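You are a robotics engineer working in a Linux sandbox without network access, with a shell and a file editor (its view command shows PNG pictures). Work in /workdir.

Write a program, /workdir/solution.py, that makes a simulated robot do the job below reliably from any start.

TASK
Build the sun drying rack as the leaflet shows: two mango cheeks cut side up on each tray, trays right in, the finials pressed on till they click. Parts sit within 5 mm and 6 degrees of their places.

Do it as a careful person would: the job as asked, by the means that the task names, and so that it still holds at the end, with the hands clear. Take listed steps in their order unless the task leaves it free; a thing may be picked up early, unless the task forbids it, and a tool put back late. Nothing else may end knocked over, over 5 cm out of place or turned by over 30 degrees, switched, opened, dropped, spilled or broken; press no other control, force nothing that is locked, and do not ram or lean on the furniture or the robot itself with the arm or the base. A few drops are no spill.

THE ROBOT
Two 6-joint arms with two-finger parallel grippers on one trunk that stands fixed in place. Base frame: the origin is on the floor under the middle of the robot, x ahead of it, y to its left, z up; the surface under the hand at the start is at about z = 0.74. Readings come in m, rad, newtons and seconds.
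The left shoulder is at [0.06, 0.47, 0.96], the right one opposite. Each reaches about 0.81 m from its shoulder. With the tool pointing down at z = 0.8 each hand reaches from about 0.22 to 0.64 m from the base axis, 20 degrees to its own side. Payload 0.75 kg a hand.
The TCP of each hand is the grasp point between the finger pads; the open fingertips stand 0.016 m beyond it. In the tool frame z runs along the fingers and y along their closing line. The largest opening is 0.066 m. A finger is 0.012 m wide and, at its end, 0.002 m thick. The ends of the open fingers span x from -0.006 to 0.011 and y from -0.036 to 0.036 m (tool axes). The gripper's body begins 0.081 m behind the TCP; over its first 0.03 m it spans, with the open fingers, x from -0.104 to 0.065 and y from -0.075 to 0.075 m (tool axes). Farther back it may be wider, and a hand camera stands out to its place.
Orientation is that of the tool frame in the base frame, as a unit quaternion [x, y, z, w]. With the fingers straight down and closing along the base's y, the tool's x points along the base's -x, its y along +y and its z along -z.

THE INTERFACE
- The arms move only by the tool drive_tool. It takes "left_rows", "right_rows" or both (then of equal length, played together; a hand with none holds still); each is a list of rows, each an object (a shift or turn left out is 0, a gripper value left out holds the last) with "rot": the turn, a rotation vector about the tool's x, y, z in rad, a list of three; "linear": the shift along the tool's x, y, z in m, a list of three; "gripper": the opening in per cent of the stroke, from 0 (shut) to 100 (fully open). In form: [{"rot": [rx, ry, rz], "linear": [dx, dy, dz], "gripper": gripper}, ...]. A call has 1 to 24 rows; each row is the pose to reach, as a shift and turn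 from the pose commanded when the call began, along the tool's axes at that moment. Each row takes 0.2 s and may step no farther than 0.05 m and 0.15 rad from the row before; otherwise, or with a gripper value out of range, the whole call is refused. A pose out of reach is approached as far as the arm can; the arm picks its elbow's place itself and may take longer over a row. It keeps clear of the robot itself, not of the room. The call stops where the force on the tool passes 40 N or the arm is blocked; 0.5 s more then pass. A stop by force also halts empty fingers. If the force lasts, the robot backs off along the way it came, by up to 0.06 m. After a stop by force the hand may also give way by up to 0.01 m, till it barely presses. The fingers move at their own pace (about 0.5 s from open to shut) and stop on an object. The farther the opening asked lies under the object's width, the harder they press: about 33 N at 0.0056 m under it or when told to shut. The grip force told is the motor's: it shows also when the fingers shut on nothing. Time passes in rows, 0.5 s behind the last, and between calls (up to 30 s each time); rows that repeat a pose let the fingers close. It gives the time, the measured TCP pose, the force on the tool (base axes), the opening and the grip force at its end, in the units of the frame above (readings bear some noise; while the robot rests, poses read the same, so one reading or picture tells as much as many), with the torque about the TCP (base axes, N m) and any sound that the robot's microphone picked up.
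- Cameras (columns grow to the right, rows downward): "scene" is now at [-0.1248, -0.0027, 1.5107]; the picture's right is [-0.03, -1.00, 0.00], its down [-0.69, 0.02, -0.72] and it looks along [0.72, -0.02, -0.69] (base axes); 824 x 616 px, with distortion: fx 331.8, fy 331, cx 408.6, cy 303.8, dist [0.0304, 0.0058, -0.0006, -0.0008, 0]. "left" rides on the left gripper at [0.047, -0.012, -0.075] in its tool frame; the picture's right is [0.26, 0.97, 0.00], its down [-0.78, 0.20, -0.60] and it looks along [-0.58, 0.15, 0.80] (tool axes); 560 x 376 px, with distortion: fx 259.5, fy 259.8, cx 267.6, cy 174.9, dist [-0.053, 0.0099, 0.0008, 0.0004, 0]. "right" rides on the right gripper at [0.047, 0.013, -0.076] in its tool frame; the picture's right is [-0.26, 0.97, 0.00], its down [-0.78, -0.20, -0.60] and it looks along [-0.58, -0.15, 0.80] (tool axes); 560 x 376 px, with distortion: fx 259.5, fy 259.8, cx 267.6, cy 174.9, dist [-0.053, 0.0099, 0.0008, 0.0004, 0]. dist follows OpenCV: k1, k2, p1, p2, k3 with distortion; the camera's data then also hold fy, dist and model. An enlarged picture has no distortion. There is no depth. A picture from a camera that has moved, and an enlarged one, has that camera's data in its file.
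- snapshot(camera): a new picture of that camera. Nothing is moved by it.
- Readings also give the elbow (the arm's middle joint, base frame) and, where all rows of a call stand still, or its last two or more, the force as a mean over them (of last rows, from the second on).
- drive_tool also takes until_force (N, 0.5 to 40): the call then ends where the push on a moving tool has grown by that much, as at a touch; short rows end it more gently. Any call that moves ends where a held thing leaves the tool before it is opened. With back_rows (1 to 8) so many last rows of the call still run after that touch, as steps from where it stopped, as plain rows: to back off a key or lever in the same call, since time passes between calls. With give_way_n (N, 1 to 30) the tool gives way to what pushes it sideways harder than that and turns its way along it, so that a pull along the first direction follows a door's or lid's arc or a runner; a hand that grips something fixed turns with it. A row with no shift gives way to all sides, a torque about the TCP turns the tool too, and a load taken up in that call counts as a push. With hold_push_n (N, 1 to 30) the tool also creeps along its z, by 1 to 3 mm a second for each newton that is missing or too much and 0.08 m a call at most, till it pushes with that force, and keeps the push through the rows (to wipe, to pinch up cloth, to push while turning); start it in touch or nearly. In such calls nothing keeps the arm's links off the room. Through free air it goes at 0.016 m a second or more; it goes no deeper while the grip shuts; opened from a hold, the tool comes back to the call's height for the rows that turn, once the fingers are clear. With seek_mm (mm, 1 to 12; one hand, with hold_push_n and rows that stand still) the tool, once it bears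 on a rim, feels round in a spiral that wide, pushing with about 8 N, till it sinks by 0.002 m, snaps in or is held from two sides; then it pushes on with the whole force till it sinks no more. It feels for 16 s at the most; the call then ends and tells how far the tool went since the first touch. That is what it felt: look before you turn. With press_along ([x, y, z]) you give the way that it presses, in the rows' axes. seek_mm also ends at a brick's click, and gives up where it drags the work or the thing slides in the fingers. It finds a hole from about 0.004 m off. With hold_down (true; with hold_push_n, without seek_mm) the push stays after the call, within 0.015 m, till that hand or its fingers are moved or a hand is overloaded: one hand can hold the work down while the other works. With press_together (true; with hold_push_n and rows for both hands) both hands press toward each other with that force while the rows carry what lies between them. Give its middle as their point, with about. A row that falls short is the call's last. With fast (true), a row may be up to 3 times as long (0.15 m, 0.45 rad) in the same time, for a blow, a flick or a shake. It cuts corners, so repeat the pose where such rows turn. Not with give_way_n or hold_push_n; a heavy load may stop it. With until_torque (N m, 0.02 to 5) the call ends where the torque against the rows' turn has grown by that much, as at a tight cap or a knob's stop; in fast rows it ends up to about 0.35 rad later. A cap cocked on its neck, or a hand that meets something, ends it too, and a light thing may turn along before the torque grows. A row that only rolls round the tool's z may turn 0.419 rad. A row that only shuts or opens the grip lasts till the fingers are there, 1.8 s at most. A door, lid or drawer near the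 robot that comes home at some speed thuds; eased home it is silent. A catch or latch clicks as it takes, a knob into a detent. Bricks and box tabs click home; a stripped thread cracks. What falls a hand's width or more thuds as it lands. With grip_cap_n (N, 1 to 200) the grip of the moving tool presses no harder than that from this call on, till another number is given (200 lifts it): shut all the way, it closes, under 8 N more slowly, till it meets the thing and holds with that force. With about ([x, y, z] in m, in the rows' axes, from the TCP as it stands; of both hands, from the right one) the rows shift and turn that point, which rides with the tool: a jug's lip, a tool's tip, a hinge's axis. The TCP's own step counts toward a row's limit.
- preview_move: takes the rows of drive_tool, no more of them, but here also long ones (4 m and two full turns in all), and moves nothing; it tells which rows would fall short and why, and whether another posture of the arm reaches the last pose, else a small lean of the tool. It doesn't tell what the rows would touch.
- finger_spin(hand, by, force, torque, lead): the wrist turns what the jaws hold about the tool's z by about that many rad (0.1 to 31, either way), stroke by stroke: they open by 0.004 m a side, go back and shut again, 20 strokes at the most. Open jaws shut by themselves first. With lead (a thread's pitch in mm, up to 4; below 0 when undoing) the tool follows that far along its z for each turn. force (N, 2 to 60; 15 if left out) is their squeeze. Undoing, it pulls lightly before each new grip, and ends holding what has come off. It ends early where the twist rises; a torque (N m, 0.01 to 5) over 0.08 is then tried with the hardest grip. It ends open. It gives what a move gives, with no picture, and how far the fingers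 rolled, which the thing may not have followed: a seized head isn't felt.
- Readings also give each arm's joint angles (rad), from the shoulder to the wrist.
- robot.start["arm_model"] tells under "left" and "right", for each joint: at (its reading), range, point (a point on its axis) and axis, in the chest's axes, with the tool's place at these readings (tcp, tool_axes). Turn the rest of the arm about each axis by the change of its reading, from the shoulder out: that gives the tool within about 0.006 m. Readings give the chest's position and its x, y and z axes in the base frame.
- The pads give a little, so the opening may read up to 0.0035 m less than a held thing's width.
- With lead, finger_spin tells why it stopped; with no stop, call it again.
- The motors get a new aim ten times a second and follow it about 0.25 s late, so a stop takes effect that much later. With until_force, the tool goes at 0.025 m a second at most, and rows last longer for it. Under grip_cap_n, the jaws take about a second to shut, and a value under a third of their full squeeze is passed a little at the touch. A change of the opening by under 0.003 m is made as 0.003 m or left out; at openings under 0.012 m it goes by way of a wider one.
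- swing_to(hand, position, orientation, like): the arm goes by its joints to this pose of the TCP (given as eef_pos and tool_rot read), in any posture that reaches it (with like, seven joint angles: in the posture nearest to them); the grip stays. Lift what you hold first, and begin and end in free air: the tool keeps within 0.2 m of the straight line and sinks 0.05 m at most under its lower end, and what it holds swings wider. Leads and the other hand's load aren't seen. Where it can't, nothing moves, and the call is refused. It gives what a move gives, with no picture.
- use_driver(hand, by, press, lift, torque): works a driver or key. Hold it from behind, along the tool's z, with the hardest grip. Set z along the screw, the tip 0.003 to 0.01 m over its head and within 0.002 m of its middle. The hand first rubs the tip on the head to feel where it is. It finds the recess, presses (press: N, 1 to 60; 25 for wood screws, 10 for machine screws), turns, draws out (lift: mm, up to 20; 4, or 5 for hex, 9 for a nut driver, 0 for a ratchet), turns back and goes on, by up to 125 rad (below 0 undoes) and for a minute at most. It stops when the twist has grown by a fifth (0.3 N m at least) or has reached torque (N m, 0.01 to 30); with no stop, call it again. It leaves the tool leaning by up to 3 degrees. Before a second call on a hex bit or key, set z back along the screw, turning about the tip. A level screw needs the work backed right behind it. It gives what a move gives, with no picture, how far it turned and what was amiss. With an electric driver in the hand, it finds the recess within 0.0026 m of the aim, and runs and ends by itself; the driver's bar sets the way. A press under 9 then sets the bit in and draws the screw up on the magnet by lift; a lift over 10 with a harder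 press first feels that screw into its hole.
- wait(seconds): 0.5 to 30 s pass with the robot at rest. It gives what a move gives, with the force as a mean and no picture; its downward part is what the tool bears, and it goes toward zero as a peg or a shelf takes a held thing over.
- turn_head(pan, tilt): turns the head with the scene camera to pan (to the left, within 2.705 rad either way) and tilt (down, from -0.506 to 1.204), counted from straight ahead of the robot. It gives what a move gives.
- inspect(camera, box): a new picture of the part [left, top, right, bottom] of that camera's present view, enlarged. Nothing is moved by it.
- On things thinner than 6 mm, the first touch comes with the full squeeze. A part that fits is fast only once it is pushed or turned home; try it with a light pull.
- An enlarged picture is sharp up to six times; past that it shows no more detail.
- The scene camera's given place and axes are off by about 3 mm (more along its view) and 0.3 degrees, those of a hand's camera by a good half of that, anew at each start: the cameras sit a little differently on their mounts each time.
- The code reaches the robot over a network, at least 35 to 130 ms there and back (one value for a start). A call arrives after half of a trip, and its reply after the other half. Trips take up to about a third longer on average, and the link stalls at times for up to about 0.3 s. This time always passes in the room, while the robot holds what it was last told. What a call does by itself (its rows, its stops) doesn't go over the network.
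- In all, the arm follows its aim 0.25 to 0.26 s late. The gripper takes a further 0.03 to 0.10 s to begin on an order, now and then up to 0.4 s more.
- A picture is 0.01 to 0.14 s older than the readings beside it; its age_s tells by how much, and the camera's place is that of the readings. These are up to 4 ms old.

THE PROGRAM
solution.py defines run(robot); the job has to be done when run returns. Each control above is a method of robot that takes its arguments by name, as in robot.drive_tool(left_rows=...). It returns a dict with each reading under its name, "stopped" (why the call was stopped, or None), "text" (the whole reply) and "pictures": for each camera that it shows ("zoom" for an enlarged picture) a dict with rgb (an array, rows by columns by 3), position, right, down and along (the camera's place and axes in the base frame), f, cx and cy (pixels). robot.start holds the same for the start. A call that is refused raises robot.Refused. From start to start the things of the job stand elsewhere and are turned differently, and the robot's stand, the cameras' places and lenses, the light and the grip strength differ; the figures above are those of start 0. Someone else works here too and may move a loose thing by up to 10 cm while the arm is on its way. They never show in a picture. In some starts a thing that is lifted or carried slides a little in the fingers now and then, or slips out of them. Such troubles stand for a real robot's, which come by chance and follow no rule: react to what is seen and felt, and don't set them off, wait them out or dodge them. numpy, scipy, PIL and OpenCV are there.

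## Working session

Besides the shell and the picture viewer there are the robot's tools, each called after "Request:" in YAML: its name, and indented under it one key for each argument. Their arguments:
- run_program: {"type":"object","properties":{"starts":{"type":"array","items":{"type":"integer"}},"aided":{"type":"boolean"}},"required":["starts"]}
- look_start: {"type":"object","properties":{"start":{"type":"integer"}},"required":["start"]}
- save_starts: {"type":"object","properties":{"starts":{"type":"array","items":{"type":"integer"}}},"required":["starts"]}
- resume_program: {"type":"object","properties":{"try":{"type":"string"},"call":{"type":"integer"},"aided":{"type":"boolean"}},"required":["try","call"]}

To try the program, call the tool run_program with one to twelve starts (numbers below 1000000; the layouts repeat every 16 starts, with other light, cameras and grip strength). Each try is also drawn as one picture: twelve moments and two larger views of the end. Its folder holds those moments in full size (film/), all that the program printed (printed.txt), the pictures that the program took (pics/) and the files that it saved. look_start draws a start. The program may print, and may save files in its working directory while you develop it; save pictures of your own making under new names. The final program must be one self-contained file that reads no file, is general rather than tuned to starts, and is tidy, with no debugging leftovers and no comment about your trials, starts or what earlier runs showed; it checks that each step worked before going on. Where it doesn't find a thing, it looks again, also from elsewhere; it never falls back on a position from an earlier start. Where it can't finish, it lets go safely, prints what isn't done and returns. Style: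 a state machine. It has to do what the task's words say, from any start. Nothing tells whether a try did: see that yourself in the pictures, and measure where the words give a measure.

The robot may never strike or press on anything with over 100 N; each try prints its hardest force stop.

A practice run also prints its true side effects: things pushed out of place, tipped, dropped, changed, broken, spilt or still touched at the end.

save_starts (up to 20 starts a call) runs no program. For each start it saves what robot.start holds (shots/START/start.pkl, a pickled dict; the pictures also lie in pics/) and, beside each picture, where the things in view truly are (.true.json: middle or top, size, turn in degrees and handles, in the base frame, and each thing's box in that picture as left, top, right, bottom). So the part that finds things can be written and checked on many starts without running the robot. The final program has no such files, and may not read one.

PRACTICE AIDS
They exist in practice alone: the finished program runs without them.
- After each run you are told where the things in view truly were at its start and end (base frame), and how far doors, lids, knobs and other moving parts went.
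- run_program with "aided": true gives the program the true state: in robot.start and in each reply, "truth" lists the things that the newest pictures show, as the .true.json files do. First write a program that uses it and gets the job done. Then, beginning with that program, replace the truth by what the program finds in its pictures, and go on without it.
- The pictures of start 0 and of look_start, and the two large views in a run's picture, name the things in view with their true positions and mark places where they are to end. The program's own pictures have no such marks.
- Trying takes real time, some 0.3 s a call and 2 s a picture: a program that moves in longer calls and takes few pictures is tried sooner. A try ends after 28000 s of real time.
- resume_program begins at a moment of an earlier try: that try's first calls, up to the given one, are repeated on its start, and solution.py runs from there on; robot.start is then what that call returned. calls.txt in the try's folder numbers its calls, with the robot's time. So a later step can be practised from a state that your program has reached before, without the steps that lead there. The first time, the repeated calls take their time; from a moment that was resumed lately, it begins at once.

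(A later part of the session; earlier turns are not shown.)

```bash
cd /workdir && cat src/e_world.py
```

```text
# ---------------------------------------------------------------- what stands where

# Spreads of a part's pose: found on the mat, after a fall, left alone, and a ladder's play in the base.
ON_MAT = np.array([0.01, 0.01, 0, 0, 0, 0.1])
FALLEN = np.array([0.01, 0.01, 0.003, 0.05, 0.05, 0.1])
AT_REST = np.array([0.003, 0.003, 0, 0, 0, 0.03])
LEANING = np.array([0.0002, 0.0002, 0, 0.008, 0, 0.002])
TABLE_Z = MAT_Z - 0.008
IN_HOLDER = shift(z=0.002)
MARGINS = (0.02, 0.014, 0.009, 0.004)
RING = np.array([rz(turn)[:, 0] for turn in rad(np.arange(0, 360, 45))])
# The first looks: target x, y and z, then the sight line's heading, elevation, length and roll.
SURVEY = {
    "left": ((0.42, 0.16, 0.75, -20, 55, 0.30, 0), (0.42, 0.10, 0.75, -45, 55, 0.30, 25),
             (0.43, 0.01, 0.75, -30, 50, 0.30, -35), (0.53, -0.12, 0.81, -55, 33, 0.36, 10),
             (0.55, 0.02, 0.76, -35, 38, 0.30, -10), (0.45, 0.08, 0.75, -70, 45, 0.26, 35),
             (0.50, 0.16, 0.75, 10, 45, 0.27, -30), (0.55, 0.27, 0.75, -10, 48, 0.32, 0),
             (0.45, 0.28, 0.75, 15, 55, 0.27, 40), (0.33, 0.27, 0.75, 10, 80, 0.36, 20),
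             (0.31, 0.18, 0.75, -50, 65, 0.36, 30), (0.30, 0.05, 0.75, -50, 70, 0.35, 20)),
    "right": ((0.42, -0.28, 0.75, 20, 55, 0.30, 0), (0.41, -0.20, 0.75, 45, 55, 0.30, -25),
              (0.42, -0.08, 0.75, 30, 50, 0.30, 35), (0.46, 0.00, 0.75, 55, 45, 0.35, -10),
              (0.56, -0.06, 0.78, 20, 38, 0.33, 10), (0.56, -0.20, 0.85, 5, 35, 0.31, 20),
              (0.56, -0.21, 0.85, 45, 35, 0.31, -20), (0.57, -0.37, 0.75, 5, 48, 0.36, 0),
              (0.43, -0.37, 0.75, -10, 55, 0.29, -40), (0.39, -0.29, 0.75, -35, 65, 0.36, 40),
              (0.31, -0.27, 0.75, 45, 70, 0.34, -35), (0.31, -0.17, 0.75, 45, 65, 0.35, -25)),
}
# Departures from a wished view, the mildest first: cost, heading, elevation, distance factor, roll, angle off the tool.
VIEW_CHANGES = sorted((abs(turn) / 20 + abs(rise) / 12 + abs(farther - 1) * 4 + abs(roll) / 40 + abs(off - 44) / 16,
                       turn, rise, farther, roll, off)
                      for turn in (0, 12, -12, 25, -25, 40, -40, 60, -60) for rise in (0, 8, -8, 18, -16)
                      for farther in (1, 0.85, 1.2, 1.5) for roll in (0, 25, -25) for off in (44, 34, 54, 24))


def upright(part, spread):
    """A spread that is given along the base frame's axes, in those of the part."""
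    return adjoint(pose(part.T[:3, :3].T)) * spread


class World:
    """Both arms, the parts as last seen, and the looking and path finding that rest on them."""

    def __init__(self, robot):
        self.robot = robot
        self.left, self.right = Arm(robot, "left"), Arm(robot, "right")
        self.parts, self.lost = [], []
        self.base = None
        self.rounds = 0

    def other(self, arm):
        return self.left if arm is self.right else self.right

    def holder(self):
        return next((arm for arm in (self.left, self.right) if arm.held), None)

    def all(self, *kinds):
        return [part for part in self.parts if part.kind in kinds]

    def riders(self, part):
        """The cheeks that lie on a tray."""
        return [cheek for cheek in self.all("cheek") if part.kind == "tray"
                and np.all(np.abs(apply(inv(part.T), cheek.at) - [0.0165, 0, 0.008]) < [0.05, 0.055, 0.014])]

    def shift_with_riders(self, part, T):
        """Notes that the part has come to lie at T."""
        motion = T @ inv(part.T)
        for member in (part, *self.riders(part)):
            member.T = motion @ member.T

    def racked(self, *kinds):
        """The parts of these kinds that rest on the base or on one another above it."""
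        return [part for part in self.all(*kinds) if part not in self.left.load and part not in self.right.load
                and np.all(np.abs(apply(inv(self.base.T), part.at)[:2]) < (0.08, 0.09))]

    def loose(self, *kinds):
        """The parts of these kinds that are not yet in the rack or on a tray."""
        stowed = self.racked(*kinds) + [rider for tray in self.all("tray") for rider in self.riders(tray)]
        return [part for part in self.all(*kinds) if part not in stowed]

    def borne(self, part):
        return self.racked(*KIT) if part is self.base else self.riders(part)

    # -- keeping clear

    def gap(self, balls, ignore=()):
        """The least distance from the balls to the table, the room, the leaflet and the parts."""
        (x, y, z), r = balls[:, :3].T, balls[:, 3]
        gaps = [z - TABLE_Z, y + 0.60, np.maximum(x - 0.19, z - 0.90)]
        if self.base:
            behind = (self.base.at[0] + 0.086 + 0.25 * (z - TABLE_Z) - x) * 0.97
            gaps.append(np.maximum(behind, np.abs(y - self.base.at[1]) - 0.25))
        least = (np.min(gaps, 0) - r).min()
        for part in self.parts + [part for part in self.lost if part.kind == "ladder"]:
            if part not in ignore:
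                least = min(least, part.shape.distance(apply(inv(part.T), balls[:, :3]), r, least))
        return least

    def room(self, arm, q, opening=None):
        """How much room the arm, and what it holds, has at these joint angles."""
        balls, other = arm.balls(q, opening), self.other(arm).balls()[len(FINGER_BALLS) * 2 - 30:]
        balls = np.concatenate([balls] + [placed(arm.tool(q) @ grip, part.shape.balls) for part, grip in arm.load.items()])
        return min(apart(balls, other) - 0.02, self.gap(balls, arm.load))

    def travel(self, arm, T, opening=None, speed=0.18, has_way=True):
        """Takes the tool to T, round whatever is in the way and slowly where it is tight; the other arm gives way if need be."""
        arm.bias = np.eye(4)
        if arm.joints_for(T) is None:
            raise Trouble(f"the {arm.hand} arm can't reach")
        opening, other = None if arm.held else opening, self.other(arm)
        widest, found = max(opening or 0, arm.opening), None
        if has_way and not other.held and other.miss(self.rest_pose(other)) > 0.03:
            found = self.way(arm, T, widest, MARGINS[:1])
            if not found:
                self.travel(other, self.rest_pose(other), has_way=False)
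        found = found or self.way(arm, T, widest, MARGINS)
        if not found:
            raise Trouble(f"no clear way for the {arm.hand} arm")
        path, margin = found
        log("  way", arm.hand, margin) if margin < MARGINS[0] else None
        arm.follow(arm.paced([arm.goal, *path], min(speed, 9 * margin)), opening)

    def way(self, arm, end, opening, margins):
        """Joint angles along the shortest route that keeps the widest possible of the margins, and that margin; or None.

        Near the route's ends, what room they have will do."""
        start, legs, rooms = arm.tool(arm.goal), {}, {}
        ends = [(T[:3, 3], self.room(arm, q, opening) - 0.001) for T, q in ((start, arm.goal), (end, arm.joints_for(end)))]

        def room(q):
            if q.tobytes() not in rooms:
                here, at = self.room(arm, q, opening), arm.tool(q)[:3, 3]
                rooms[q.tobytes()] = 1 if here > min(least + 0.2 * norm(at - spot) for spot, least in ends) else here
            return rooms[q.tobytes()]

        def leg(a, b):
            key = a.tobytes() + b.tobytes()
            if key not in legs:
                qa, qb, legs[key] = arm.goal if a is start else arm.joints_for(a), arm.joints_for(b), []
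                if qa is not None and qb is not None:
                    count = int(np.abs((qb - qa) * [6, 6, 4, 2, 2, 1 + bool(arm.held)]).max() / 0.12) + 2
                    swing = [] if arm.held and arm.held.kind in KEPT_LEVEL else list(np.linspace(qa, qb, count))
                    legs[key] = arm.held and arm.line(a, b, arm.grip) or swing
            return legs[key]

        def clear(path, margin):
            return path and all(room(path[k]) > margin for k in np.argsort(np.arange(1, len(path) + 1) * 0.382 % 1))

        routes = [list(zip([start, *route], [*route, end])) for route in self.routes(arm, start, end)]
        for margin in margins:
            for route in routes:
                if all(clear(leg(*pair), margin) for pair in (route[-1], *route[:-1])):
                    return sum((leg(*pair) for pair in route), []), margin

    def routes(self, arm, start, end):
        """The points that ways from start to end may pass, the shorter ways first: above the two, drawn back, or round a corner."""
        home = -rz(rad(30) * -SIDE[arm.hand])[:, 0]
        offsets = [shift(*(up * EZ + back * way)) for up in (0, 0.025, 0.06, 0.12, 0.2)
                   for back, way in ((0, EX), (0.02, -EX), (0.05, -EX), (0.11, -EX), (0.03, home), (0.11, home))]
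        found = [[a @ start, b @ end] for a in offsets for b in offsets]
        near, far = sorted((start[:3, 3], end[:3, 3]), key=lambda point: point[0])
        corner = pose(between(start, end, 0.5)[:3, :3], (near[0], far[1], max(near[2], far[2])))
        found += [[shift(z=min(a[2, 3], 0.06)) @ start, a @ corner, a @ end] for a in offsets]
        found += [[a @ start, a @ corner, shift(z=min(a[2, 3], 0.06)) @ end] for a in offsets]
        found += [[shift(z=up) @ start, self.rest_pose(arm), shift(z=up) @ end] for up in (0, 0.04, 0.1) if not arm.held]
        return sorted(found, key=lambda route: norm(np.diff([T[:3, 3] for T in (start, *route, end)], axis=0), axis=1).sum()
                      + 0.01 * norm(route[0] - start) + 0.01 * norm(route[-1] - end))

    @staticmethod
    def rest_pose(arm):
        side = SIDE[arm.hand]
        return pose(fingers(-25 * side, 15), (0.34, 0.36 * side, 1.02))

    def rest(self, arm):
        if not arm.held and arm.miss(self.rest_pose(arm)) > 0.03:
            self.travel(arm, self.rest_pose(arm))

    # -- looking

    def picture(self, arm, around=None):
        """A picture from the arm's camera, enlarged to the points around if they are given."""
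        camera = arm.tool() @ arm.mount()
        if around is None:
            reply = ask(self.robot, "snapshot", camera=arm.hand)
        else:
            lens = View(arm.lens, camera, np.zeros(3))
            uv, size = lens.project(around), np.array([lens.width, lens.height])
            half = size * np.clip((np.ptp(uv, axis=0) / size).max() + 0.06, 0.25, 1) / 2
            middle = np.clip((uv.min(0) + uv.max(0)) / 2, half, size - half)
            reply = ask(self.robot, "inspect", camera=arm.hand, box=np.r_[middle - half, middle + half].tolist())
        view = View(next(iter(reply["pictures"].values())), camera, arm.white)
        view.arm, view.q = arm, arm.q
        self.mask_hands(view, arm, arm.tool(), arm.opening)
        return view

    def mask_hands(self, view, arm, tool, opening):
        other = self.other(arm)
        view.cover_fingers(tool, opening)
        view.cover_fingers(other.tool(), other.opening, 0.0015)
        for *centre, r in other.balls()[2 * len(FINGER_BALLS):]:
            view.cover(centre + 0.8 * r * np.array([(x, y, z) for x in (-1, 1) for y in (-1, 1) for z in (-1, 1)]), 0)

    @staticmethod
    def aimed(arm, target, heading, elevation, distance, roll=0.0, off_axis=42.0):
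        """The tool pose that shows the target between the fingers, seen along heading from elevation (degrees)."""
        sight = fingers(heading, 90 - elevation, roll)
        R = sight @ ry(rad(off_axis))
        return pose(R, target - distance * sight[:, 2] - R @ MOUNT[arm.hand][:3, 3])

    def viewpoint(self, arm, points, heading, elevation, distance):
        """A clear tool pose, near the wished sight line, from which most of the points show."""
        target = (points.min(0) + points.max(0)) / 2
        lens = View(arm.lens, np.eye(4), np.zeros(3))
        lens.cover_fingers(inv(MOUNT[arm.hand]), STROKE)
        others = self.other(arm).balls()
        best, least = None, np.inf
        for cost, turn, rise, farther, roll, off_axis in VIEW_CHANGES:
            if cost >= least:
                break
            T = self.aimed(arm, target, heading + turn, elevation + rise, distance * farther, roll, off_axis)
            q = arm.joints_for(T)
            if q is None or q[2] < 0.55 or q[4] < 0.25:
                continue
            lens.T, cost = T @ arm.mount(), cost + arm.dread(q)
            shown, eye = lens.sees(points, 12), lens.T[:3, 3]
            if cost + 12 * (1 - shown.mean()) >= least or self.room(arm, q, STROKE) < 0.016:
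                continue
            way = points - eye
            along = np.clip((others[:, :3] - eye) @ way.T / (way * way).sum(1), 0, 0.97)
            shown &= (norm(eye + along[..., None] * way - others[:, None, :3], axis=2) > others[:, 3:]).all(0)
            for part in self.parts:
                back = inv(part.T)
                shown &= ~part.shape.hides(apply(back, points - 0.05 * way), apply(back, eye))
            if cost + 12 * (1 - shown.mean()) < least:
                best, least = T, cost + 12 * (1 - shown.mean())
        if best is None:
            raise Trouble(f"the {arm.hand} hand finds no place to look from")
        return best

    def look_at(self, arm, points, heading, elevation, distance):
        """Brings the camera to the points; heading is counted from the rack's own front to back."""
        if arm.held:
            raise Trouble(f"the {arm.hand} hand is not free to look")
        heading += np.degrees(yaw_of(self.base.T))
        self.travel(arm, self.viewpoint(arm, points, heading, elevation, distance), STROKE)

    def locate(self, views, free=None):
        """Fits the views to the scene and the free parts to the views, and corrects the arms by that.

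        Where the first of the free parts fits badly, a wider search is tried. Returns how much of its outline shows,
        and the share of that which was found."""
        free, bodies, results = free or {}, self.parts + views, []
        start, leaning = [body.T for body in bodies], {ladder: LEANING for ladder in self.racked("ladder")}
        anchors = [view.arm.camera_by(view.arm.errors, view.q) for view in views]
        for slack, reaches, handicap in ((1, (5,), 0), (4, (18, 5), 0.06)):
            for body, T in zip(bodies, start):
                body.T = T
            for reach in reaches:
                shares = fit(views, self.parts, {**leaning, **{part: slack * s for part, s in free.items()}},
                             reach=reach, borne=self.borne, anchors=anchors)
            count, share = shares[next(iter(free))] if free else (0, 1)
            results.append((share - handicap, count, share, [body.T for body in bodies]))
            if share > 0.85 or count < 15:
                break
        _, count, share, poses = max(results, key=lambda result: result[0])
        log("   fits", [(r[1], round(float(r[2]), 2)) for r in results]) if len(results) > 1 else None
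        for body, T in zip(bodies, poses):
            body.T = T
        for view in views:
            arm = view.arm
            arm.learn(view)
            arm.calibrate()
            if view.q is arm.q:
                arm.bias = view.T @ inv(arm.camera_by(arm.errors, arm.q))
        return count, share

    def look_round(self):
        """Pictures of the whole mat from both hands, each time from somewhat different places."""
        views, turn = [], (0, 14, -14)[self.rounds % 3]
        self.rounds += 1
        for arm in (self.left, self.right):
            self.travel(arm, self.rest_pose(arm), STROKE)
        for arm in (self.left, self.right):
            for *target, heading, elevation, distance, roll in SURVEY[arm.hand]:
                with suppress(Trouble):
                    if self.base:
                        self.look_at(arm, target + 0.04 * RING, heading + turn, elevation, distance)
                    else:
                        self.travel(arm, self.aimed(arm, target, heading + turn, elevation, distance, roll))
                    views.append(self.picture(arm))
            self.rest(arm)
        return views

    def survey(self):
        """Looks over the mat with both hands, calibrates the arms and finds every part."""
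        self.parts, self.base = [], None
        views = self.look_round()
        whites = {arm: np.median([view.white for view in views if view.arm is arm], 0) for arm in (self.left, self.right)}
        for view in views:
            view.white = view.arm.white = whites[view.arm]
        self.adjust_on_spots(views)
        self.find_furniture(views)
        self.find_loose(views, ON_MAT)
        for reach in (6, 4, 3):
            sway = np.concatenate([np.kron([view.arm is self.left, view.arm is self.right],
                                           view.arm.sway(view.q) * ERROR_SPREAD) for view in views])
            shares = fit(views, self.parts, {part: ON_MAT for part in self.parts}, (0.0005, 0.002), reach,
                         shared=sway @ sway.T)
            self.recalibrate(views)
        self.parts = [part for part in self.parts if shares[part][1] > 0.3 or part.kind not in KIT]

    def recalibrate(self, views):
        for arm in (self.left, self.right):
            arm.sightings = []
        for view in views:
            view.arm.learn(view)
        for arm in (self.left, self.right):
            arm.calibrate()
        for view in views:
            view.T = view.arm.camera_by(view.arm.errors, view.q)

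    def adjust_on_spots(self, views):
        """Solves for the arms' errors and the places of the finials and cheeks together, view by view."""
        arms, marks, seen = (self.left, self.right), [], []

        def misses(x):
            errors, places = dict(zip(arms, x[:24].reshape(2, 12))), x[24:].reshape(-1, 2)
            out = [x[:24] / np.tile(ERROR_SPREAD, 2) / 2]
            for view, which, uv in seen:
                points = np.c_[places[which], [marks[k][1][2] for k in which]]
                out.append((view.pixels(apply(inv(view.arm.camera_by(errors[view.arm], view.q)), points)) - uv).ravel())
            return np.concatenate(out)

        for view in views:
            view.T = view.arm.camera_by(view.arm.errors, view.q)
            found = spots(view)
            if not found:
                continue
            which = self.match(found, marks, 0.05)
            for k, spot in enumerate(found):
                if which[k] is None:
                    which[k] = len(marks)
                    marks.append(spot)
            seen.append((view, which, view.project([place for _, place, _ in found])))
            x = np.concatenate([arm.errors for arm in arms] + [place[:2] for _, place, _ in marks])
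            x = least_squares(misses, x, loss="cauchy", f_scale=2, x_scale=0.01, max_nfev=25).x
            for arm, errors in zip(arms, x[:24].reshape(2, 12)):
                arm.errors = errors
            for mark, place in zip(marks, x[24:].reshape(-1, 2)):
                mark[1][:2] = place
        for view in views:
            view.T = view.arm.camera_by(view.arm.errors, view.q)

    @staticmethod
    def match(found, marks, reach):
        """For each spot the index of its mark, or None, under the common shift that explains most of them."""
        if not marks:
            return [None] * len(found)
        apart = np.array([[mark[1] - spot[1] + (mark[0] != spot[0]) for mark in marks] for spot in found])
        shifts = [np.zeros(3)] + [d for d in apart.reshape(-1, 3) if norm(d) < reach]
        best = min(shifts, key=lambda d: np.minimum(norm(apart - d, axis=2).min(1), 0.018).sum() + 0.25 * norm(d))
        return [int(d.argmin()) if d.min() < 0.018 else None for d in norm(apart - best, axis=2)]

    def find_furniture(self, views):
        """Finds what stays where it is: the base, the mat and the ladders' holders."""
        self.find_ladders(views)
        self.find_large(views, "base", 1, ON_MAT)
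        if not self.all("base"):
            raise Trouble("the base was not found")
        self.base = self.all("base")[0]
        self.parts.append(Part("mat", self.base.T))
        for ladder in self.all("ladder"):
            self.parts.append(Part("holder", planar(*ladder.at[:2], MAT_Z, yaw_of(ladder.T))))
            ladder.T = self.parts[-1].T @ IN_HOLDER

    def missing(self):
        return [kind for kind, count in KIT.items() if len(self.all(kind)) < count]

    def find_loose(self, views, spread):
        """Looks in the views for the parts that are missing."""
        for kind in self.missing():
            if kind in PATTERNS:
                self.find_large(views, kind, KIT[kind], spread)
            elif kind == "ladder":
                self.find_ladders(views)
        for view in views:
            for kind, place, yaw in spots(view) if self.missing() else ():
                sight = (place - view.T[:3, 3]) / norm(place - view.T[:3, 3])
                known = any(norm(np.cross(part.middle - place, sight)) < 0.018 for part in self.all(kind))
                if kind in self.missing() and not known and place[0] < self.base.at[0] + 0.11:
                    self.confirm(views, kind, self.small_poses(kind, place, sight, yaw), spread)

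    def small_poses(self, kind, place, sight, yaw):
        """The poses that a small part may have if it shows at place on this sight line, in groups, the usual ones first."""
        yield [self.resting(kind, planar(*place, yaw))]
        if kind == "finial":
            tumbled = [planar(*place, turn) @ FINIAL_ON_ITS_SIDE for turn in rad(np.arange(0, 360, 45))]
            yield [self.resting(kind, T) for T in (*tumbled, pose(ry(np.pi), place))]
        yield [self.resting(kind, planar(*(place + sight * up / sight[2]), yaw)) for up in (0.012, 0.024)]

    def resting(self, kind, T):
        """The pose that a part takes when it is let down from T onto the low things under it."""
        middle, points = apply(T, SHAPES[kind].middle), apply(T, SHAPES[kind].skin())
        heights = TABLE_Z + np.arange(0.0005, 0.04, 0.001)
        columns = points[:, None] * [1, 1, 0] + heights[:, None] * EZ
        solid = sum((part.shape.holds(apply(inv(part.T), columns)) for part in self.parts
                     if norm(part.middle - middle) < part.shape.reach + SHAPES[kind].reach), 0 * columns[..., 0])
        floor = np.where(solid, heights + 0.0005, TABLE_Z if self.base else MAT_Z).max(1)
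        a, b, up = linprog(EZ, -np.c_[(points - middle)[:, :2], np.ones(len(points))], points[:, 2] - floor,
                           bounds=[(-0.5, 0.5), (-0.5, 0.5), (None, None)]).x
        return shift(*middle + up * EZ) @ twist([0, 0, 0, np.arctan(b), -np.arctan(a), 0]) @ shift(*-middle) @ T

    def find_large(self, views, kind, count, spread):
        for T in search(views, kind, count + 2):
            if len(self.all(kind)) < count and all(norm(part.at[:2] - T[:2, 3]) > 0.03 for part in self.all(kind)):
                self.confirm(views, kind, [[T], [self.resting(kind, T)]][:1 + (spread is FALLEN)], spread)

    def find_ladders(self, views):
        """Finds ladders, standing or fallen, by pairs of brass pins that are as far apart as theirs."""
        for misfit, a, b in sorted((abs(norm(np.subtract(a, b)) - 0.092), a, b) for a, b in combinations(brass_pins(views), 2)):
            known = [pin for ladder in self.all("ladder") for pin in apply(ladder.T, LADDER_PINS)]
            if misfit < 0.009 and len(known) < 4 and not all(any(norm(pin - p) < 0.014 for pin in known) for p in (a, b)):
                self.confirm(views, "ladder", ladder_poses(views, np.array(a), np.array(b)), FALLEN)

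    def confirm(self, views, kind, groups, spread):
        """Fits the guessed poses to the pictures, group by group, and keeps the best one if its edges are really there."""
        best, (most, sure) = None, (0.54, 0.7) if kind == "ladder" else (0.58, 0.88)
        for group in groups:
            for part in (Part(kind, T) for T in group):
                near = sorted(views, key=lambda view: -view.sees(apply(part.T, part.shape.points)).mean())[:6]
                for reach in (14, 8, 4):
                    free = {part: upright(part, spread)}
                    count, share = fit(near, self.parts + [part], free, (0.0002, 0.0005), reach, [part])[part]
                log("  guess", part.kind, mm(part.T), count, np.round(share, 2))
                if count > 25 and share > most and all(norm(part.middle - other.middle) > 0.012 for other in self.all(kind)):
                    best, most = part, share
            if most > sure:
                break
        self.parts += [best] if best else []

    def look_near_lost(self):
        """Pictures from both hands of where the lost parts were last seen."""
        views = []
        for arm in (self.left, self.right) if self.lost else ():
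            near = np.r_[np.mean([part.at for part in self.lost], 0)[:2], MAT_Z]
            around = np.r_[near + (0.06 + self.lost[0].shape.reach / 2) * RING, corners(self.lost[0])]
            with suppress(Trouble):
                self.rest(self.other(arm))
                views += self.views_from_home(arm, around, (-20, 20))
        return views

    def find_again(self, views):
        """Looks for the missing parts in the views: anywhere, where they were last seen, and where they were taken from."""
        for view in views:
            self.locate([view])
        self.find_loose(views, FALLEN)
        for part in self.lost:
            if part.kind in self.missing():
                self.confirm(views, part.kind, [[T] for T in (part.T, *part.origins)], FALLEN)

    def views_from_home(self, eye, points, turns=(0,)):
        """Pictures of points on the mat, taken from the side of the arm's shoulder."""
        heading = np.degrees(np.arctan2(*(points.mean(0) - shoulder(eye.hand))[1::-1]))
        return self.views_of(eye, points, [(heading + turn, 50, 0.32) for turn in turns])

    def views_of(self, eye, points, sights):
        """Pictures of the points from each of the sights, or from where the camera is if there are none."""
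        views = []
        for sight in sights or [None]:
            if sight:
                self.look_at(eye, points, *sight)
            views.append(self.picture(eye, points))
        return views
```

```bash
cd /workdir && cat src/f_skills.py src/z_dev.py src/x5.py src/x10.py src/x11.py
```

```text
# ---------------------------------------------------------------- handling parts

# The spread of a part's pose between the pads (tool axes); a finial turns there most easily.
PADS = shift(0.002, 0, 0.010)
IN_HAND = {kind: np.array([0.003, 0.0015, 0.003, 0.03, 0.25 if kind == "finial" else 0.06, 0.03]) for kind in KIT}
GRIP_FORCE = {"cheek": 4}
FULL_FORCE = 200
# The least bend of the elbow that leaves reach for corrections.
ELBOW_AT_GOAL = 0.64


class Grasp:
    """A tool pose in a part's frame: point lies depth behind the fingertips and below their middle line (all in mm)."""

    def __init__(self, point, R, depth, width, cost=0.0, slack=14, below=0):
        self.T = pose(R, np.array(point) / 1000) @ shift(-0.002 - below / 1000, 0, depth / 1000 - 0.016)
        self.width, self.cost = width / 1000, cost
        self.opening = min(STROKE, (width + slack) / 1000)


def make_grasps():
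    leans = [(lean, spin) for lean in range(-60, 61, 5) for spin in (0, 180)]
    return {
        "pin": [Grasp((-46, 0, 175), fingers(yaw, lean), 7, 7.4, abs(lean - 40) / 40 + abs(yaw - 20) / 60)
                for yaw in range(0, 61, 10) for lean in range(30, 76, 5)],
        "rung": [Grasp((0, 0, 154), fingers(0, lean, spin), 11, 14, abs(lean) / 60) for lean, spin in leans],
        "face": [Grasp((0, 0, 154.2), fingers(side + lean, 90, spin + 90), 4.5 - abs(lean) / 20, 17.5, 1 + abs(lean) / 60, 13)
                 for lean, spin in leans for side in (90, -90) if lean % 10 == 0],
        "tray": [Grasp((-57.5, 0, 11), fingers(0, lean, spin), 6 - abs(lean) / 30, 20, abs(lean - 20) / 100 + spin / 400)
                 for lean, spin in leans],
        "cheek": [Grasp((x, 0, 20), fingers(0, lean, spin), 8, width, abs(lean) / 40 + abs(x) / 10, 12)
                  for x, width in ((0, 42), (13, 41), (-13, 41), (22, 37), (-22, 37)) for lean, spin in leans
                  if not x or lean % 15 == 0],
        "roof": [Grasp((0, 0, 21), fingers(yaw, lean, spin), 7 - abs(lean) / 30, width, abs(lean) / 100, 12)
                 for lean, spin in leans for yaw, width in ((0, 48), (90, 13))],
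        "finial": [Grasp((0, 0, 13.5), fingers(yaw, lean), 6 - lean / 30, 20, lean / 60)
                   for yaw in range(0, 360, 15) for lean in (0, 15, 30, 40, 45, 50, 54, 57, 66, 75)]
        + [Grasp((0, 0, 7.5), fingers(yaw, lean, spin), 4.5, 20, 1) for yaw in range(0, 360, 15)
           for lean in (125, 135, 145) for spin in (0, 180)],
        "tray front": [Grasp((-69.5, 0, 9), fingers(yaw, lean), 0, 0, abs(lean - 60) / 30 + abs(yaw) / 40, 0, -5)
                       for yaw in range(-30, 31, 15) for lean in range(45, 81, 5)],
        "finial top": [Grasp((0, 0, 20), fingers(yaw, lean), 0, 0, abs(lean - 45) / 30, 0, 6)
                       for yaw in range(0, 360, 15) for lean in (35, 45, 52, 58, 63, 68)],
    }


GRASPS = make_grasps()
GRASPS["ladder"] = GRASPS["pin"] + GRASPS["rung"] + GRASPS["face"]
Plan = namedtuple("Plan", "cost arm grasp here there")


def strain(q):
    """A cost for postures that are nearly stretched or have a nearly straight wrist."""
    return max(0, 0.8 - q[2]) * 6 + max(0, 0.3 - q[4]) * 6


def drawn_back(tool, up, back):
    """The tool's pose moved back along the fingers, and upwards as far as that keeps them off what lies between them."""
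    return tool @ shift(*up * tool[2, :3] * [1, 0, 1] - back * EZ)


def footprint(image, shape, T, corner):
    """Draws what the shape at T covers from above into a map with that corner."""
    cells = (apply(T, shape.points)[:, :2] - corner) / MAP_STEP
    return cv2.fillConvexPoly(image, cv2.convexHull(np.round(cells[:, ::-1]).astype(np.int32)), 1)


class Hands(World):
    """Picking up, carrying, watching and putting down."""

    # -- choosing how

    def reach_cost(self, arm, part, T, grasp, elbow=0.5):
        """What it costs to hold the part by the grasp at T and above it, with the elbow bent that much; may be infinite."""
        qs = []
        for up in (0, 0.025):
            qs.append(arm.joints_for(shift(z=up) @ T @ grasp.T))
            if qs[-1] is None or qs[-1][2] < elbow or np.any((qs[-1] < JOINT_LOW + 0.12) | (qs[-1] > JOINT_HIGH - 0.04)):
                return np.inf
        balls = arm.balls(qs[0], grasp.opening)
        body, moving = balls[2 * len(FINGER_BALLS):], (part, *self.riders(part))
        gap = min(self.gap(body, moving), part.shape.distance(apply(inv(T), body[:, :3]), body[:, 3], 1),
                  self.gap(balls, (*moving, *self.all("mat"))) + 0.003)
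        return max(strain(q) + arm.dread(q) for q in qs) + max(0, 0.010 - gap) * 100 if gap > 0.002 else np.inf

    def options(self, part, T, grasps=None, elbow=0.5):
        """Every way to hold the part at T, the cheapest first."""
        plans = (Plan(grasp.cost + self.reach_cost(arm, part, T, grasp, elbow), arm, grasp, T, T)
                 for arm in (self.right, self.left) for grasp in grasps or GRASPS[part.kind])
        return sorted((plan for plan in plans if plan.cost < np.inf), key=lambda plan: plan.cost)

    def cheapest(self, part, plans, T):
        """The cheapest of the plans whose hold also serves with the part at T and on the way between, or None."""
        best, least = None, np.inf
        for cost, arm, grasp, here, _ in plans:
            for there in part.like_poses(T) if cost < least else ():
                turn = norm(untwist(inv(here) @ there)[3:])
                total = cost + 0.1 * turn + self.reach_cost(arm, part, there, grasp)
                ends = [shift(z=0.025) @ P @ grasp.T for P in (here, there)]
                if total < least and not (turn < rad(170) and arm.line(*ends, inv(grasp.T))):
                    total += np.inf if part.kind in KEPT_LEVEL else 1.5
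                if total < least and all(self.approach(arm, part, P, grasp) is not None for P in (here, there)):
                    best, least = Plan(total, arm, grasp, here, there), total
        return best

    def plan(self, part, goal, grasps=None):
        """How to take the part from where it is (there) to the goal (here) in one grip, or None."""
        return self.cheapest(part, self.options(part, goal, grasps, ELBOW_AT_GOAL), part.T)

    def free_places(self, part, turn_step, towards, keep_off=(), attitude=np.eye(4)):
        """Clear poses on the mat for the part, those that lie on the way from it towards a point first."""
        taken = 1 - footprint(np.zeros(MAP_SIZE, np.uint8), SHAPES["mat"], self.base.T, MAP_CORNER)
        for other in (*self.parts, *keep_off):
            if other is not part and other.kind != "mat":
                footprint(taken, other.shape, other.T, MAP_CORNER)
        clear = cv2.distanceTransform(1 - taken, cv2.DIST_L2, 5) * MAP_STEP
        found, symmetry = [], part.symmetry if tilt_of(attitude) < 0.1 else 1
        for yaw in yaw_of(self.base.T) + rad(np.arange(0, 360 / symmetry, turn_step)):
            outline = footprint(np.zeros((121, 121), np.uint8), part.shape, planar(0, 0, 0, yaw) @ attitude, -60 * MAP_STEP)
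            cells = cv2.erode(clear, outline).reshape(26, 10, 52, 10).transpose(0, 2, 1, 3).reshape(26, 52, 100)
            for i, j in np.argwhere(cells.max(2) >= 0.012):
                at = MAP_CORNER + MAP_STEP * (np.array([i, j]) * 10 + divmod(cells[i, j].argmax(), 10))
                detour = norm(at - part.at[:2]) + 1.5 * norm(at - towards[:2])
                found.append((detour - 8 * min(cells[i, j].max(), 0.03), planar(*at, MAT_Z, yaw) @ attitude))
        return [T for _, T in sorted(found, key=lambda item: item[0])]

    def spots_for(self, part, towards):
        """Where the part may be set down for a while: on the mat, a finial also on the roof, and a fallen ladder on the base."""
        if part.kind == "ladder" and part.fallen:
            spots = [self.base.T @ planar(x, y, BASE_TOP, rad(yaw)) @ attitude for x in (-0.03, -0.01)
                     for y in (-0.05, -0.02, 0.02) for yaw in range(0, 360, 30) for attitude in LADDER_LAID_FLAT]
            return [T for T in spots if self.gap(placed(T, part.shape.balls), (part, self.base)) > 0.008]
        if part.kind == "finial" and tilt_of(part.T) > rad(135):
            return self.free_places(part, 45, towards, attitude=FINIAL_ON_ITS_SIDE)
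        perches = [roof.T @ shift(0, y, 0.009) for roof in self.racked("roof") for y in (0.065, -0.065) if part.kind == "finial"]
        return self.free_places(part, 30, towards) + perches

    def stopover(self, part, goal, grasps=None, suits=lambda first, second: True):
        """Plans from where the part is to a free spot where it can change grips, and from the goal back to that spot."""
        starts, ends, found = self.options(part, part.T, grasps), self.options(part, goal, grasps, ELBOW_AT_GOAL), []
        for spot in self.spots_for(part, goal[:3, 3]) if starts else ():
            second = self.cheapest(part, ends, spot)
            first = second and self.cheapest(part, [plan for plan in starts if suits(plan, second)], spot)
            if first:
                found.append((first.cost + second.cost + 0.05 * len(found), first, second))
                if len(found) > 10:
                    break
        if not found:
            raise Trouble(f"no way to bring the {part.kind} to its place", part)
        return min(found, key=lambda item: item[0])[1:]

    # -- taking and leaving

    def fetch(self, part, goal):
        """Lifts the part with a grip that serves at the goal, after setting it down once if it needs that."""
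        plan = self.plan(part, goal)
        if not plan:
            self.move(part, self.stopover(part, goal)[0])
            plan = self.plan(part, goal)
        if not plan:
            raise Trouble(f"no grip on the {part.kind} serves")
        part.T = plan.there
        self.pick(plan.arm, part, plan.grasp)
        self.lift(plan.arm, 0.028)
        return plan.arm

    def move(self, part, plan):
        self.pick(plan.arm, part, plan.grasp)
        self.lift(plan.arm, 0.028)
        self.set_down(plan.arm, plan.there)

    def move_aside(self, parts, keep_off):
        """Sets one of the parts down on a free place."""
        for allowance in (1, np.inf):
            for part in parts:
                starts = self.options(part, part.T)
                for spot in self.free_places(part, 45, part.at, keep_off)[:150] if starts else ():
                    plan = self.cheapest(part, starts, spot)
                    if plan and plan.cost < starts[0].cost + allowance:
                        return self.move(part, plan)
        raise Trouble(f"a {parts[0].kind} can't be moved out of the way")

    def approach(self, arm, part, T, grasp):
        """The pose that the fingers come from to the part at T: back along the tool and above it. None if there is no room."""
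        tool, ignore = T @ grasp.T, (part, *self.riders(part), *self.all("mat"))
        for up, back in ((0.016, 0.026), (0.03, 0.01), (0.006, 0.035), (0.035, 0), (0.024, 0)):
            near = drawn_back(tool, up, back)
            path = arm.line(near, tool)
            if path and min(self.gap(arm.balls(q, grasp.opening), ignore) for q in path) > -0.002:
                return near

    def pick(self, arm, part, grasp):
        """Closes the fingers on the part, after one more look from close by."""
        near = self.approach(arm, part, part.T, grasp)
        if near is None:
            raise Trouble(f"no room to reach the {part.kind}")
        self.make_way(arm, part.T @ grasp.T)
        self.travel(arm, near, grasp.opening)
        log("pick", part.kind, arm.hand, "grasp", mm(grasp.T))
        self.recheck(part, self.picture(arm))
        T = part.T @ grasp.T
        arm.slide(between(T, arm.tool(arm.goal), 0.5), 0.05)
        arm.settle(between(T, arm.tool(arm.goal), 1), 0.002, tries=1)
        arm.slide(T, 0.03)
        arm.settle(T, 0.002, tries=2)
        log("  at grasp", mm(inv(T) @ arm.tool()))
        self.close_on(arm, part, grasp)

    def close_on(self, arm, part, grasp):
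        """Shuts the fingers and notes how the part lies in them: they centre it and turn it along their pads."""
        riders = {rider: inv(part.T) @ rider.T for rider in self.riders(part)}
        arm.set_fingers(0, GRIP_FORCE.get(part.kind, FULL_FORCE))
        log("  closed", arm.opening, arm.reply[arm.hand + "_gripper_force"], mm(inv(part.T @ grasp.T) @ arm.tool()))
        if abs(arm.opening + 0.0015 - grasp.width) > 0.004:
            arm.set_fingers(grasp.opening)
            raise Trouble(f"the fingers missed the {part.kind}", part, *riders)
        grip = twist(untwist(inv(arm.tool()) @ part.T @ grasp.T) * [1, 0, 1, 0.5, 1, 0.5]) @ inv(grasp.T)
        arm.load, arm.width = {part: grip, **{rider: grip @ T for rider, T in riders.items()}}, arm.opening
        part.origins, arm.grasp, arm.sound = [part.T], grasp, ""
        arm.carry_along()

    def make_way(self, arm, T):
        """Sends the other arm to rest if it is near the arm with its tool at T."""
        q = arm.joints_for(T)
        if q is not None and apart(arm.balls(q, STROKE), self.other(arm).balls()) < 0.07:
            self.rest(self.other(arm))

    @staticmethod
    def move_held(arm, T, speed=0.05, **options):
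        """Moves the held part straight to T."""
        arm.slide(T @ inv(arm.grip), speed, **options)

    def lift(self, arm, height):
        self.move_held(arm, shift(z=height) @ arm.tool(arm.goal) @ arm.grip)

    def carry(self, arm, T):
        self.make_way(arm, T @ inv(arm.grip))
        self.travel(arm, T @ inv(arm.grip), speed=0.11)

    def lower(self, arm, T, onto=None):
        """Carries the held part over T, checks the grip and the part that it goes onto, and lowers it till it bears."""
        self.carry(arm, shift(z=0.02) @ T)
        view = self.picture(arm)
        self.measure(arm, [view], {})
        if onto:
            T = inv(onto.T) @ T
            self.recheck(onto, view)
            T = onto.T @ T
        self.move_held(arm, shift(z=0.006) @ T, 0.04)
        arm.settle(shift(z=0.006) @ T @ inv(arm.grip), 0.0015, arm.grip)
        self.move_held(arm, shift(z=-0.0005) @ T, 0.025, free=False)
        log("  lowered", mm(inv(T) @ arm.held.T), arm.reply[arm.hand + "_wrist_force"])

    def put_down(self, arm, T, onto=None):
        part = arm.held
        self.lower(arm, T, onto)
        self.release(arm, pose(rz(yaw_of(part.T @ inv(T))) @ T[:3, :3], (*part.at[:2], T[2, 3])))
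        self.recheck(part, self.picture(arm))
        log("  put", mm(inv(T) @ part.T))

    def set_down(self, arm, T):
        if T[2, 3] < MAT_Z + 0.015:
            self.check_bare(self.other(arm), arm.held, T)
        self.put_down(arm, T)

    def put_back(self, arm):
        """Sets the held part down where it was taken from, or else on a free spot that this grip can reach."""
        part, grasp = arm.held, copy(arm.grasp)
        grasp.T = inv(arm.grip)
        spots = [T for T in part.origins if tilt_of(T) < 0.05 and T[2, 3] < MAT_Z + 0.003]
        spots += [T for spot in self.spots_for(part, part.at) for T in part.like_poses(spot)]
        part.origins = []
        for T in spots:
            if self.reach_cost(arm, part, T, grasp, 0.6) < np.inf and (
                    part.kind not in KEPT_LEVEL or arm.line(arm.tool(), shift(z=0.02) @ T @ grasp.T, arm.grip)):
                return self.set_down(arm, T)
        raise Trouble(f"there is no place to set the {part.kind} down")

    def recheck(self, part, view, doubt=1.0):
        """Touches up the place of a part that lies at rest, and makes sure that it is still there."""
        before, riders = part.T, self.riders(part)
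        count, share = self.locate([view], {part: upright(part, doubt * AT_REST), **{rider: AT_REST / 3 for rider in riders}})
        log("  recheck", self.robot.n, part.kind, count, round(share, 2), mm(inv(before) @ part.T))
        if share < (0.5 if part.is_at(before, 0.005, 10) else 0.75) and count >= 12:
            raise Trouble(f"the {part.kind} is not where it was", part, *riders)

    def check_bare(self, eye, part, T):
        """Makes sure that nothing has come to lie on the mat where the part is to stand at T."""
        cells = np.argwhere(footprint(np.zeros(MAP_SIZE, np.uint8), part.shape, T, MAP_CORNER))
        points = np.c_[MAP_CORNER + MAP_STEP * cells, np.full(len(cells), MAT_Z)]
        try:
            view = self.views_from_home(eye, corners(part, T))[0]
        except Trouble:
            return
        self.locate([view])
        for known in self.all("base", *KIT):
            view.cover(corners(known), 0.004)
        strange = points[view.sees(points) & (norm(view.colours_at(view.project(points))[:, 1:], axis=1) > 0.22)]
        log("  bare", self.robot.n, len(points), view.sees(points).sum(), len(strange))
        if len(strange) > 25:
            suspects = [other for other in self.loose(*KIT) if other is not part and norm(other.at - strange.mean(0)) < 0.17]
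            raise Trouble("something has been moved", *suspects)

    def release(self, arm, T, slack=0.008):
        """Leaves the held part at T: opens the fingers a little and draws them off."""
        self.shift_with_riders(arm.held, T)
        arm.load = {}
        arm.set_fingers(min(STROKE, arm.width + slack), FULL_FORCE)
        self.back_off(arm, (0.016, 0.022), (0.026, 0.005), (0.006, 0.03))

    @staticmethod
    def back_off(arm, *steps, **options):
        """Takes the first of the steps (up, and back along the tool) that is in reach."""
        for up, back in steps:
            away = shift(z=up) @ arm.tool() @ shift(z=-back) if arm.held else drawn_back(arm.tool(), up, back)
            if arm.line(arm.tool(arm.goal), away):
                return arm.slide(away, 0.05, **options)

    # -- watching

    def measure(self, arm, views, free):
        """Fits what the arm holds to the views. With nothing else free, the grip is only touched up."""
        part, before = arm.held, arm.held.T
        arm.carry_along()
        spread = adjoint(inv(arm.grip) @ PADS) * IN_HAND[part.kind] * (1 if free else 0.2)
        count, share = self.locate(views, {part: spread, **free})
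        arm.note_load(arm.load)
        log("  measure", self.robot.n, count, round(share, 2), "moved", mm(inv(before) @ part.T), "bias", mm(inv(arm.tool()) @ inv(arm.bias) @ arm.tool()), *(("base", mm(inv(self.all("mat")[0].T) @ self.base.T)) if free else ()))
        if share < 0.35 and count > 20:
            raise Trouble(f"the {part.kind} is not seen in the fingers")

    def watch(self, arm, points, sights=()):
        """Measures how the held part lies, with its own hand's camera and the other one's; from new sights, the rack too."""
        views = self.views_of(self.other(arm), points, sights) + [self.picture(arm)]
        self.measure(arm, views, {part: AT_REST / 3 for part in (self.base, *self.riders(arm.held)) if sights})

    def align(self, arm, onto, place, points, within, about, height=1.0):
        """Brings the held part, or the frame about in it, to a place that is counted from the part onto."""
        miss = 0
        for _ in range(5):
            self.move_held(arm, onto.T @ place)
            arm.settle(onto.T @ place @ inv(arm.grip), 0.7 * within, arm.grip @ about, height=height)
            self.watch(arm, points)
            log("  align", mm(inv(onto.T @ place) @ arm.held.T), [mm(inv(self.base.T) @ l.T) for l in self.racked("ladder")])
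            before, miss = miss, arm.miss(onto.T @ place @ inv(arm.grip), arm.grip @ about, height)
            if miss < within:
                break
            if min(before, miss) > 0.0045:
                raise Trouble(f"something holds up the {arm.held.kind}")
# ---- development only
import pickle, time, zlib, base64, io, traceback
LOG, VIEWS, T0 = open("log.txt", "w"), [], time.time()
np.set_printoptions(precision=3, suppress=True, linewidth=200)
def log(*a):
    print(*a, file=LOG, flush=True)
def mm(T):
    v = untwist(T); return f"[{' '.join(f'{x*1e3:.1f}' for x in v[:3])} | {' '.join(f'{x:.1f}' for x in np.degrees(v[3:]))}]"
class Tap:
    def __init__(s, robot, first=0):
        s.robot, s.start, s.n, s.calls, s.Refused = robot, robot.start, first, [], robot.Refused
    def __getattr__(s, name):
        def call(**kw):
            r = getattr(s.robot, name)(**kw); s.n += 1
            s.calls.append((s.n, name, kw, {k: v for k, v in r.items() if k != "pictures"}))
            extra = [x for x in r["text"].split("\n") if not x.startswith(("left_", "right_", "chest", "head", "t:")) and "joints allow" not in x and "stops so far" not in x]
            if extra and name == "drive_tool": log("   #", s.n, r.get("t"), extra)
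            return r
        return call
_picture = World.picture
def picture(self, arm, around=None):
    v = _picture(self, arm, around)
    v.entry = dict(n=self.robot.n, hand=arm.hand, q=v.q, T=v.T, model=v.T, white=v.white, scene=None, cover=zlib.compress(v.covered.tobytes()),
                   lens=dict(f=v.focal[0], fy=v.focal[1], cx=v.centre[0] + .5, cy=v.centre[1] + .5, dist=v.distortion))
    VIEWS.append(v.entry); return v
World.picture = picture
_fit = fit
def fit(views, scene, free, *a, **k):
    r = _fit(views, scene, free, *a, **k)
    for v in views: v.entry.update(scene=[(p.kind, p.T.copy()) for p in scene], T=v.T, white=v.white)
    return r
def dump(tap):
    pickle.dump((VIEWS, tap.calls), open("log.pkl", "wb"))

def checkpoint(w, name):
    robots = [(o, o.robot) for o in (w, w.left, w.right)]
    tap = w.robot
    for o, _ in robots: o.robot = None
    class P(pickle.Pickler):
        def persistent_id(s, o):
            if isinstance(o, Shape): return ("shape", [k for k in SHAPES if SHAPES[k] is o][0])
            if isinstance(o, type) and o.__name__ in globals() and globals()[o.__name__] is o: return ("class", o.__name__)
    b = io.BytesIO(); P(b).dump(w)
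    for o, r in robots: o.robot = r
    import resource; log("   rss", resource.getrusage(resource.RUSAGE_SELF).ru_maxrss // 1024) if name == "check_rack" else 0
    open(f"ck_{tap.n:04d}_{name}.pkl", "wb").write(b.getvalue()); log("== checkpoint", tap.n, name, "t", max(w.right.reply["t"], w.left.reply["t"]), round(time.time() - T0))
def restore(robot, data, n):
    class U(pickle.Unpickler):
        def persistent_load(s, k): return SHAPES[k[1]] if k[0] == "shape" else globals()[k[1]]
    w = U(io.BytesIO(zlib.decompress(base64.b64decode(data)))).load(); tap = Tap(robot, n)
    for o in (w, w.left, w.right): o.robot = tap
    return w
RESUME = None
def run(robot):
    w = restore(robot, *RESUME) if RESUME else Job(Tap(robot)); tap = w.robot
    for k, v in dict(rounds=1, presses=Counter(), trouble=None, lost=[], clicked=set(), rack_in_doubt=False, rack_checked=False).items(): vars(w).setdefault(k, v)
    for a in (w.left, w.right): vars(a).setdefault("sound", ""); vars(a).setdefault("origins", []); vars(a).setdefault("grasp", GRASPS["finial"][0])
    try:
        w.run()
    except Exception as e:
        print("ended by", repr(e)); log(traceback.format_exc())
    dump(tap)
# ---- fault injection: the fingers let go by chance early in a carry
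CHANCE = dict(cheek=0.25, finial=0.3, tray=0.15, roof=0.4, ladder=0.0)
_close, _command = Hands.close_on, Arm.command
def close_on(self, arm, part, grasp):
    _close(self, arm, part, grasp)
    arm.fuse = RNG.uniform(0.02, 0.14) if RNG.random() < CHANCE[part.kind] else None
def command(self, aims, opening=None, **options):
    if self.held and getattr(self, "fuse", None):
        last = self.aim
        for k, aim in enumerate(aims):
            self.fuse -= norm(aim[:3, 3] - last[:3, 3]); last = aim
            if self.fuse <= 0:
                self.fuse = None
                if k: _command(self, aims[:k])
                fallen, self.load = list(self.load), {}
                log("INJECT", self.robot.n, fallen[0].kind, len(fallen), mm(fallen[0].T))
                _command(self, aims[k:k + 2], self.width + 0.007)
                _command(self, [self.aim], 0.0)
                raise Trouble(f"the {fallen[0].kind} slipped (injected)", *fallen)
    return _command(self, aims, opening, **options)
Hands.close_on, Arm.command = close_on, command
MOST_STEPS = 200
def run(robot):
    global RNG
    RNG = np.random.default_rng(int(robot.start["pictures"]["left"]["rgb"].sum()))
    w = Job(Tap(robot)); tap = w.robot
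    try:
        w.run()
    except Exception as e:
        print("ended by", repr(e)); log(traceback.format_exc())
    dump(tap)
# ---- fault injection: one ladder drop, then stop when both ladders stand
_close, _command = Hands.close_on, Arm.command
PICKS = [0]
def close_on(self, arm, part, grasp):
    _close(self, arm, part, grasp); PICKS[0] += 1
    arm.fuse = RNG.uniform(0.05, 0.17) if PICKS[0] == WHICH else None
def command(self, aims, opening=None, **options):
    if self.held and getattr(self, "fuse", None):
        last = self.aim
        for k, aim in enumerate(aims):
            self.fuse -= norm(aim[:3, 3] - last[:3, 3]); last = aim
            if self.fuse <= 0:
                self.fuse = None
                if k: _command(self, aims[:k])
                fallen, self.load = list(self.load), {}
                log("INJECT", self.robot.n, fallen[0].kind, len(fallen), mm(fallen[0].T))
                _command(self, aims[k:k + 2], self.width + 0.007)
                _command(self, [self.aim], 0.0)
                raise Trouble(f"the {fallen[0].kind} slipped (injected)", *fallen)
    return _command(self, aims, opening, **options)
Hands.close_on, Arm.command = close_on, command
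Job.tray_state = lambda *a: None
def run(robot):
    global RNG, WHICH
    RNG = np.random.default_rng(int(robot.start["pictures"]["left"]["rgb"].sum())); WHICH = RNG.choice([1, 1, 2, 2, 3])
    w = Job(Tap(robot)); tap = w.robot
    try:
        w.run()
    except Exception as e:
        print("ended by", repr(e)); log(traceback.format_exc())
    dump(tap)
```

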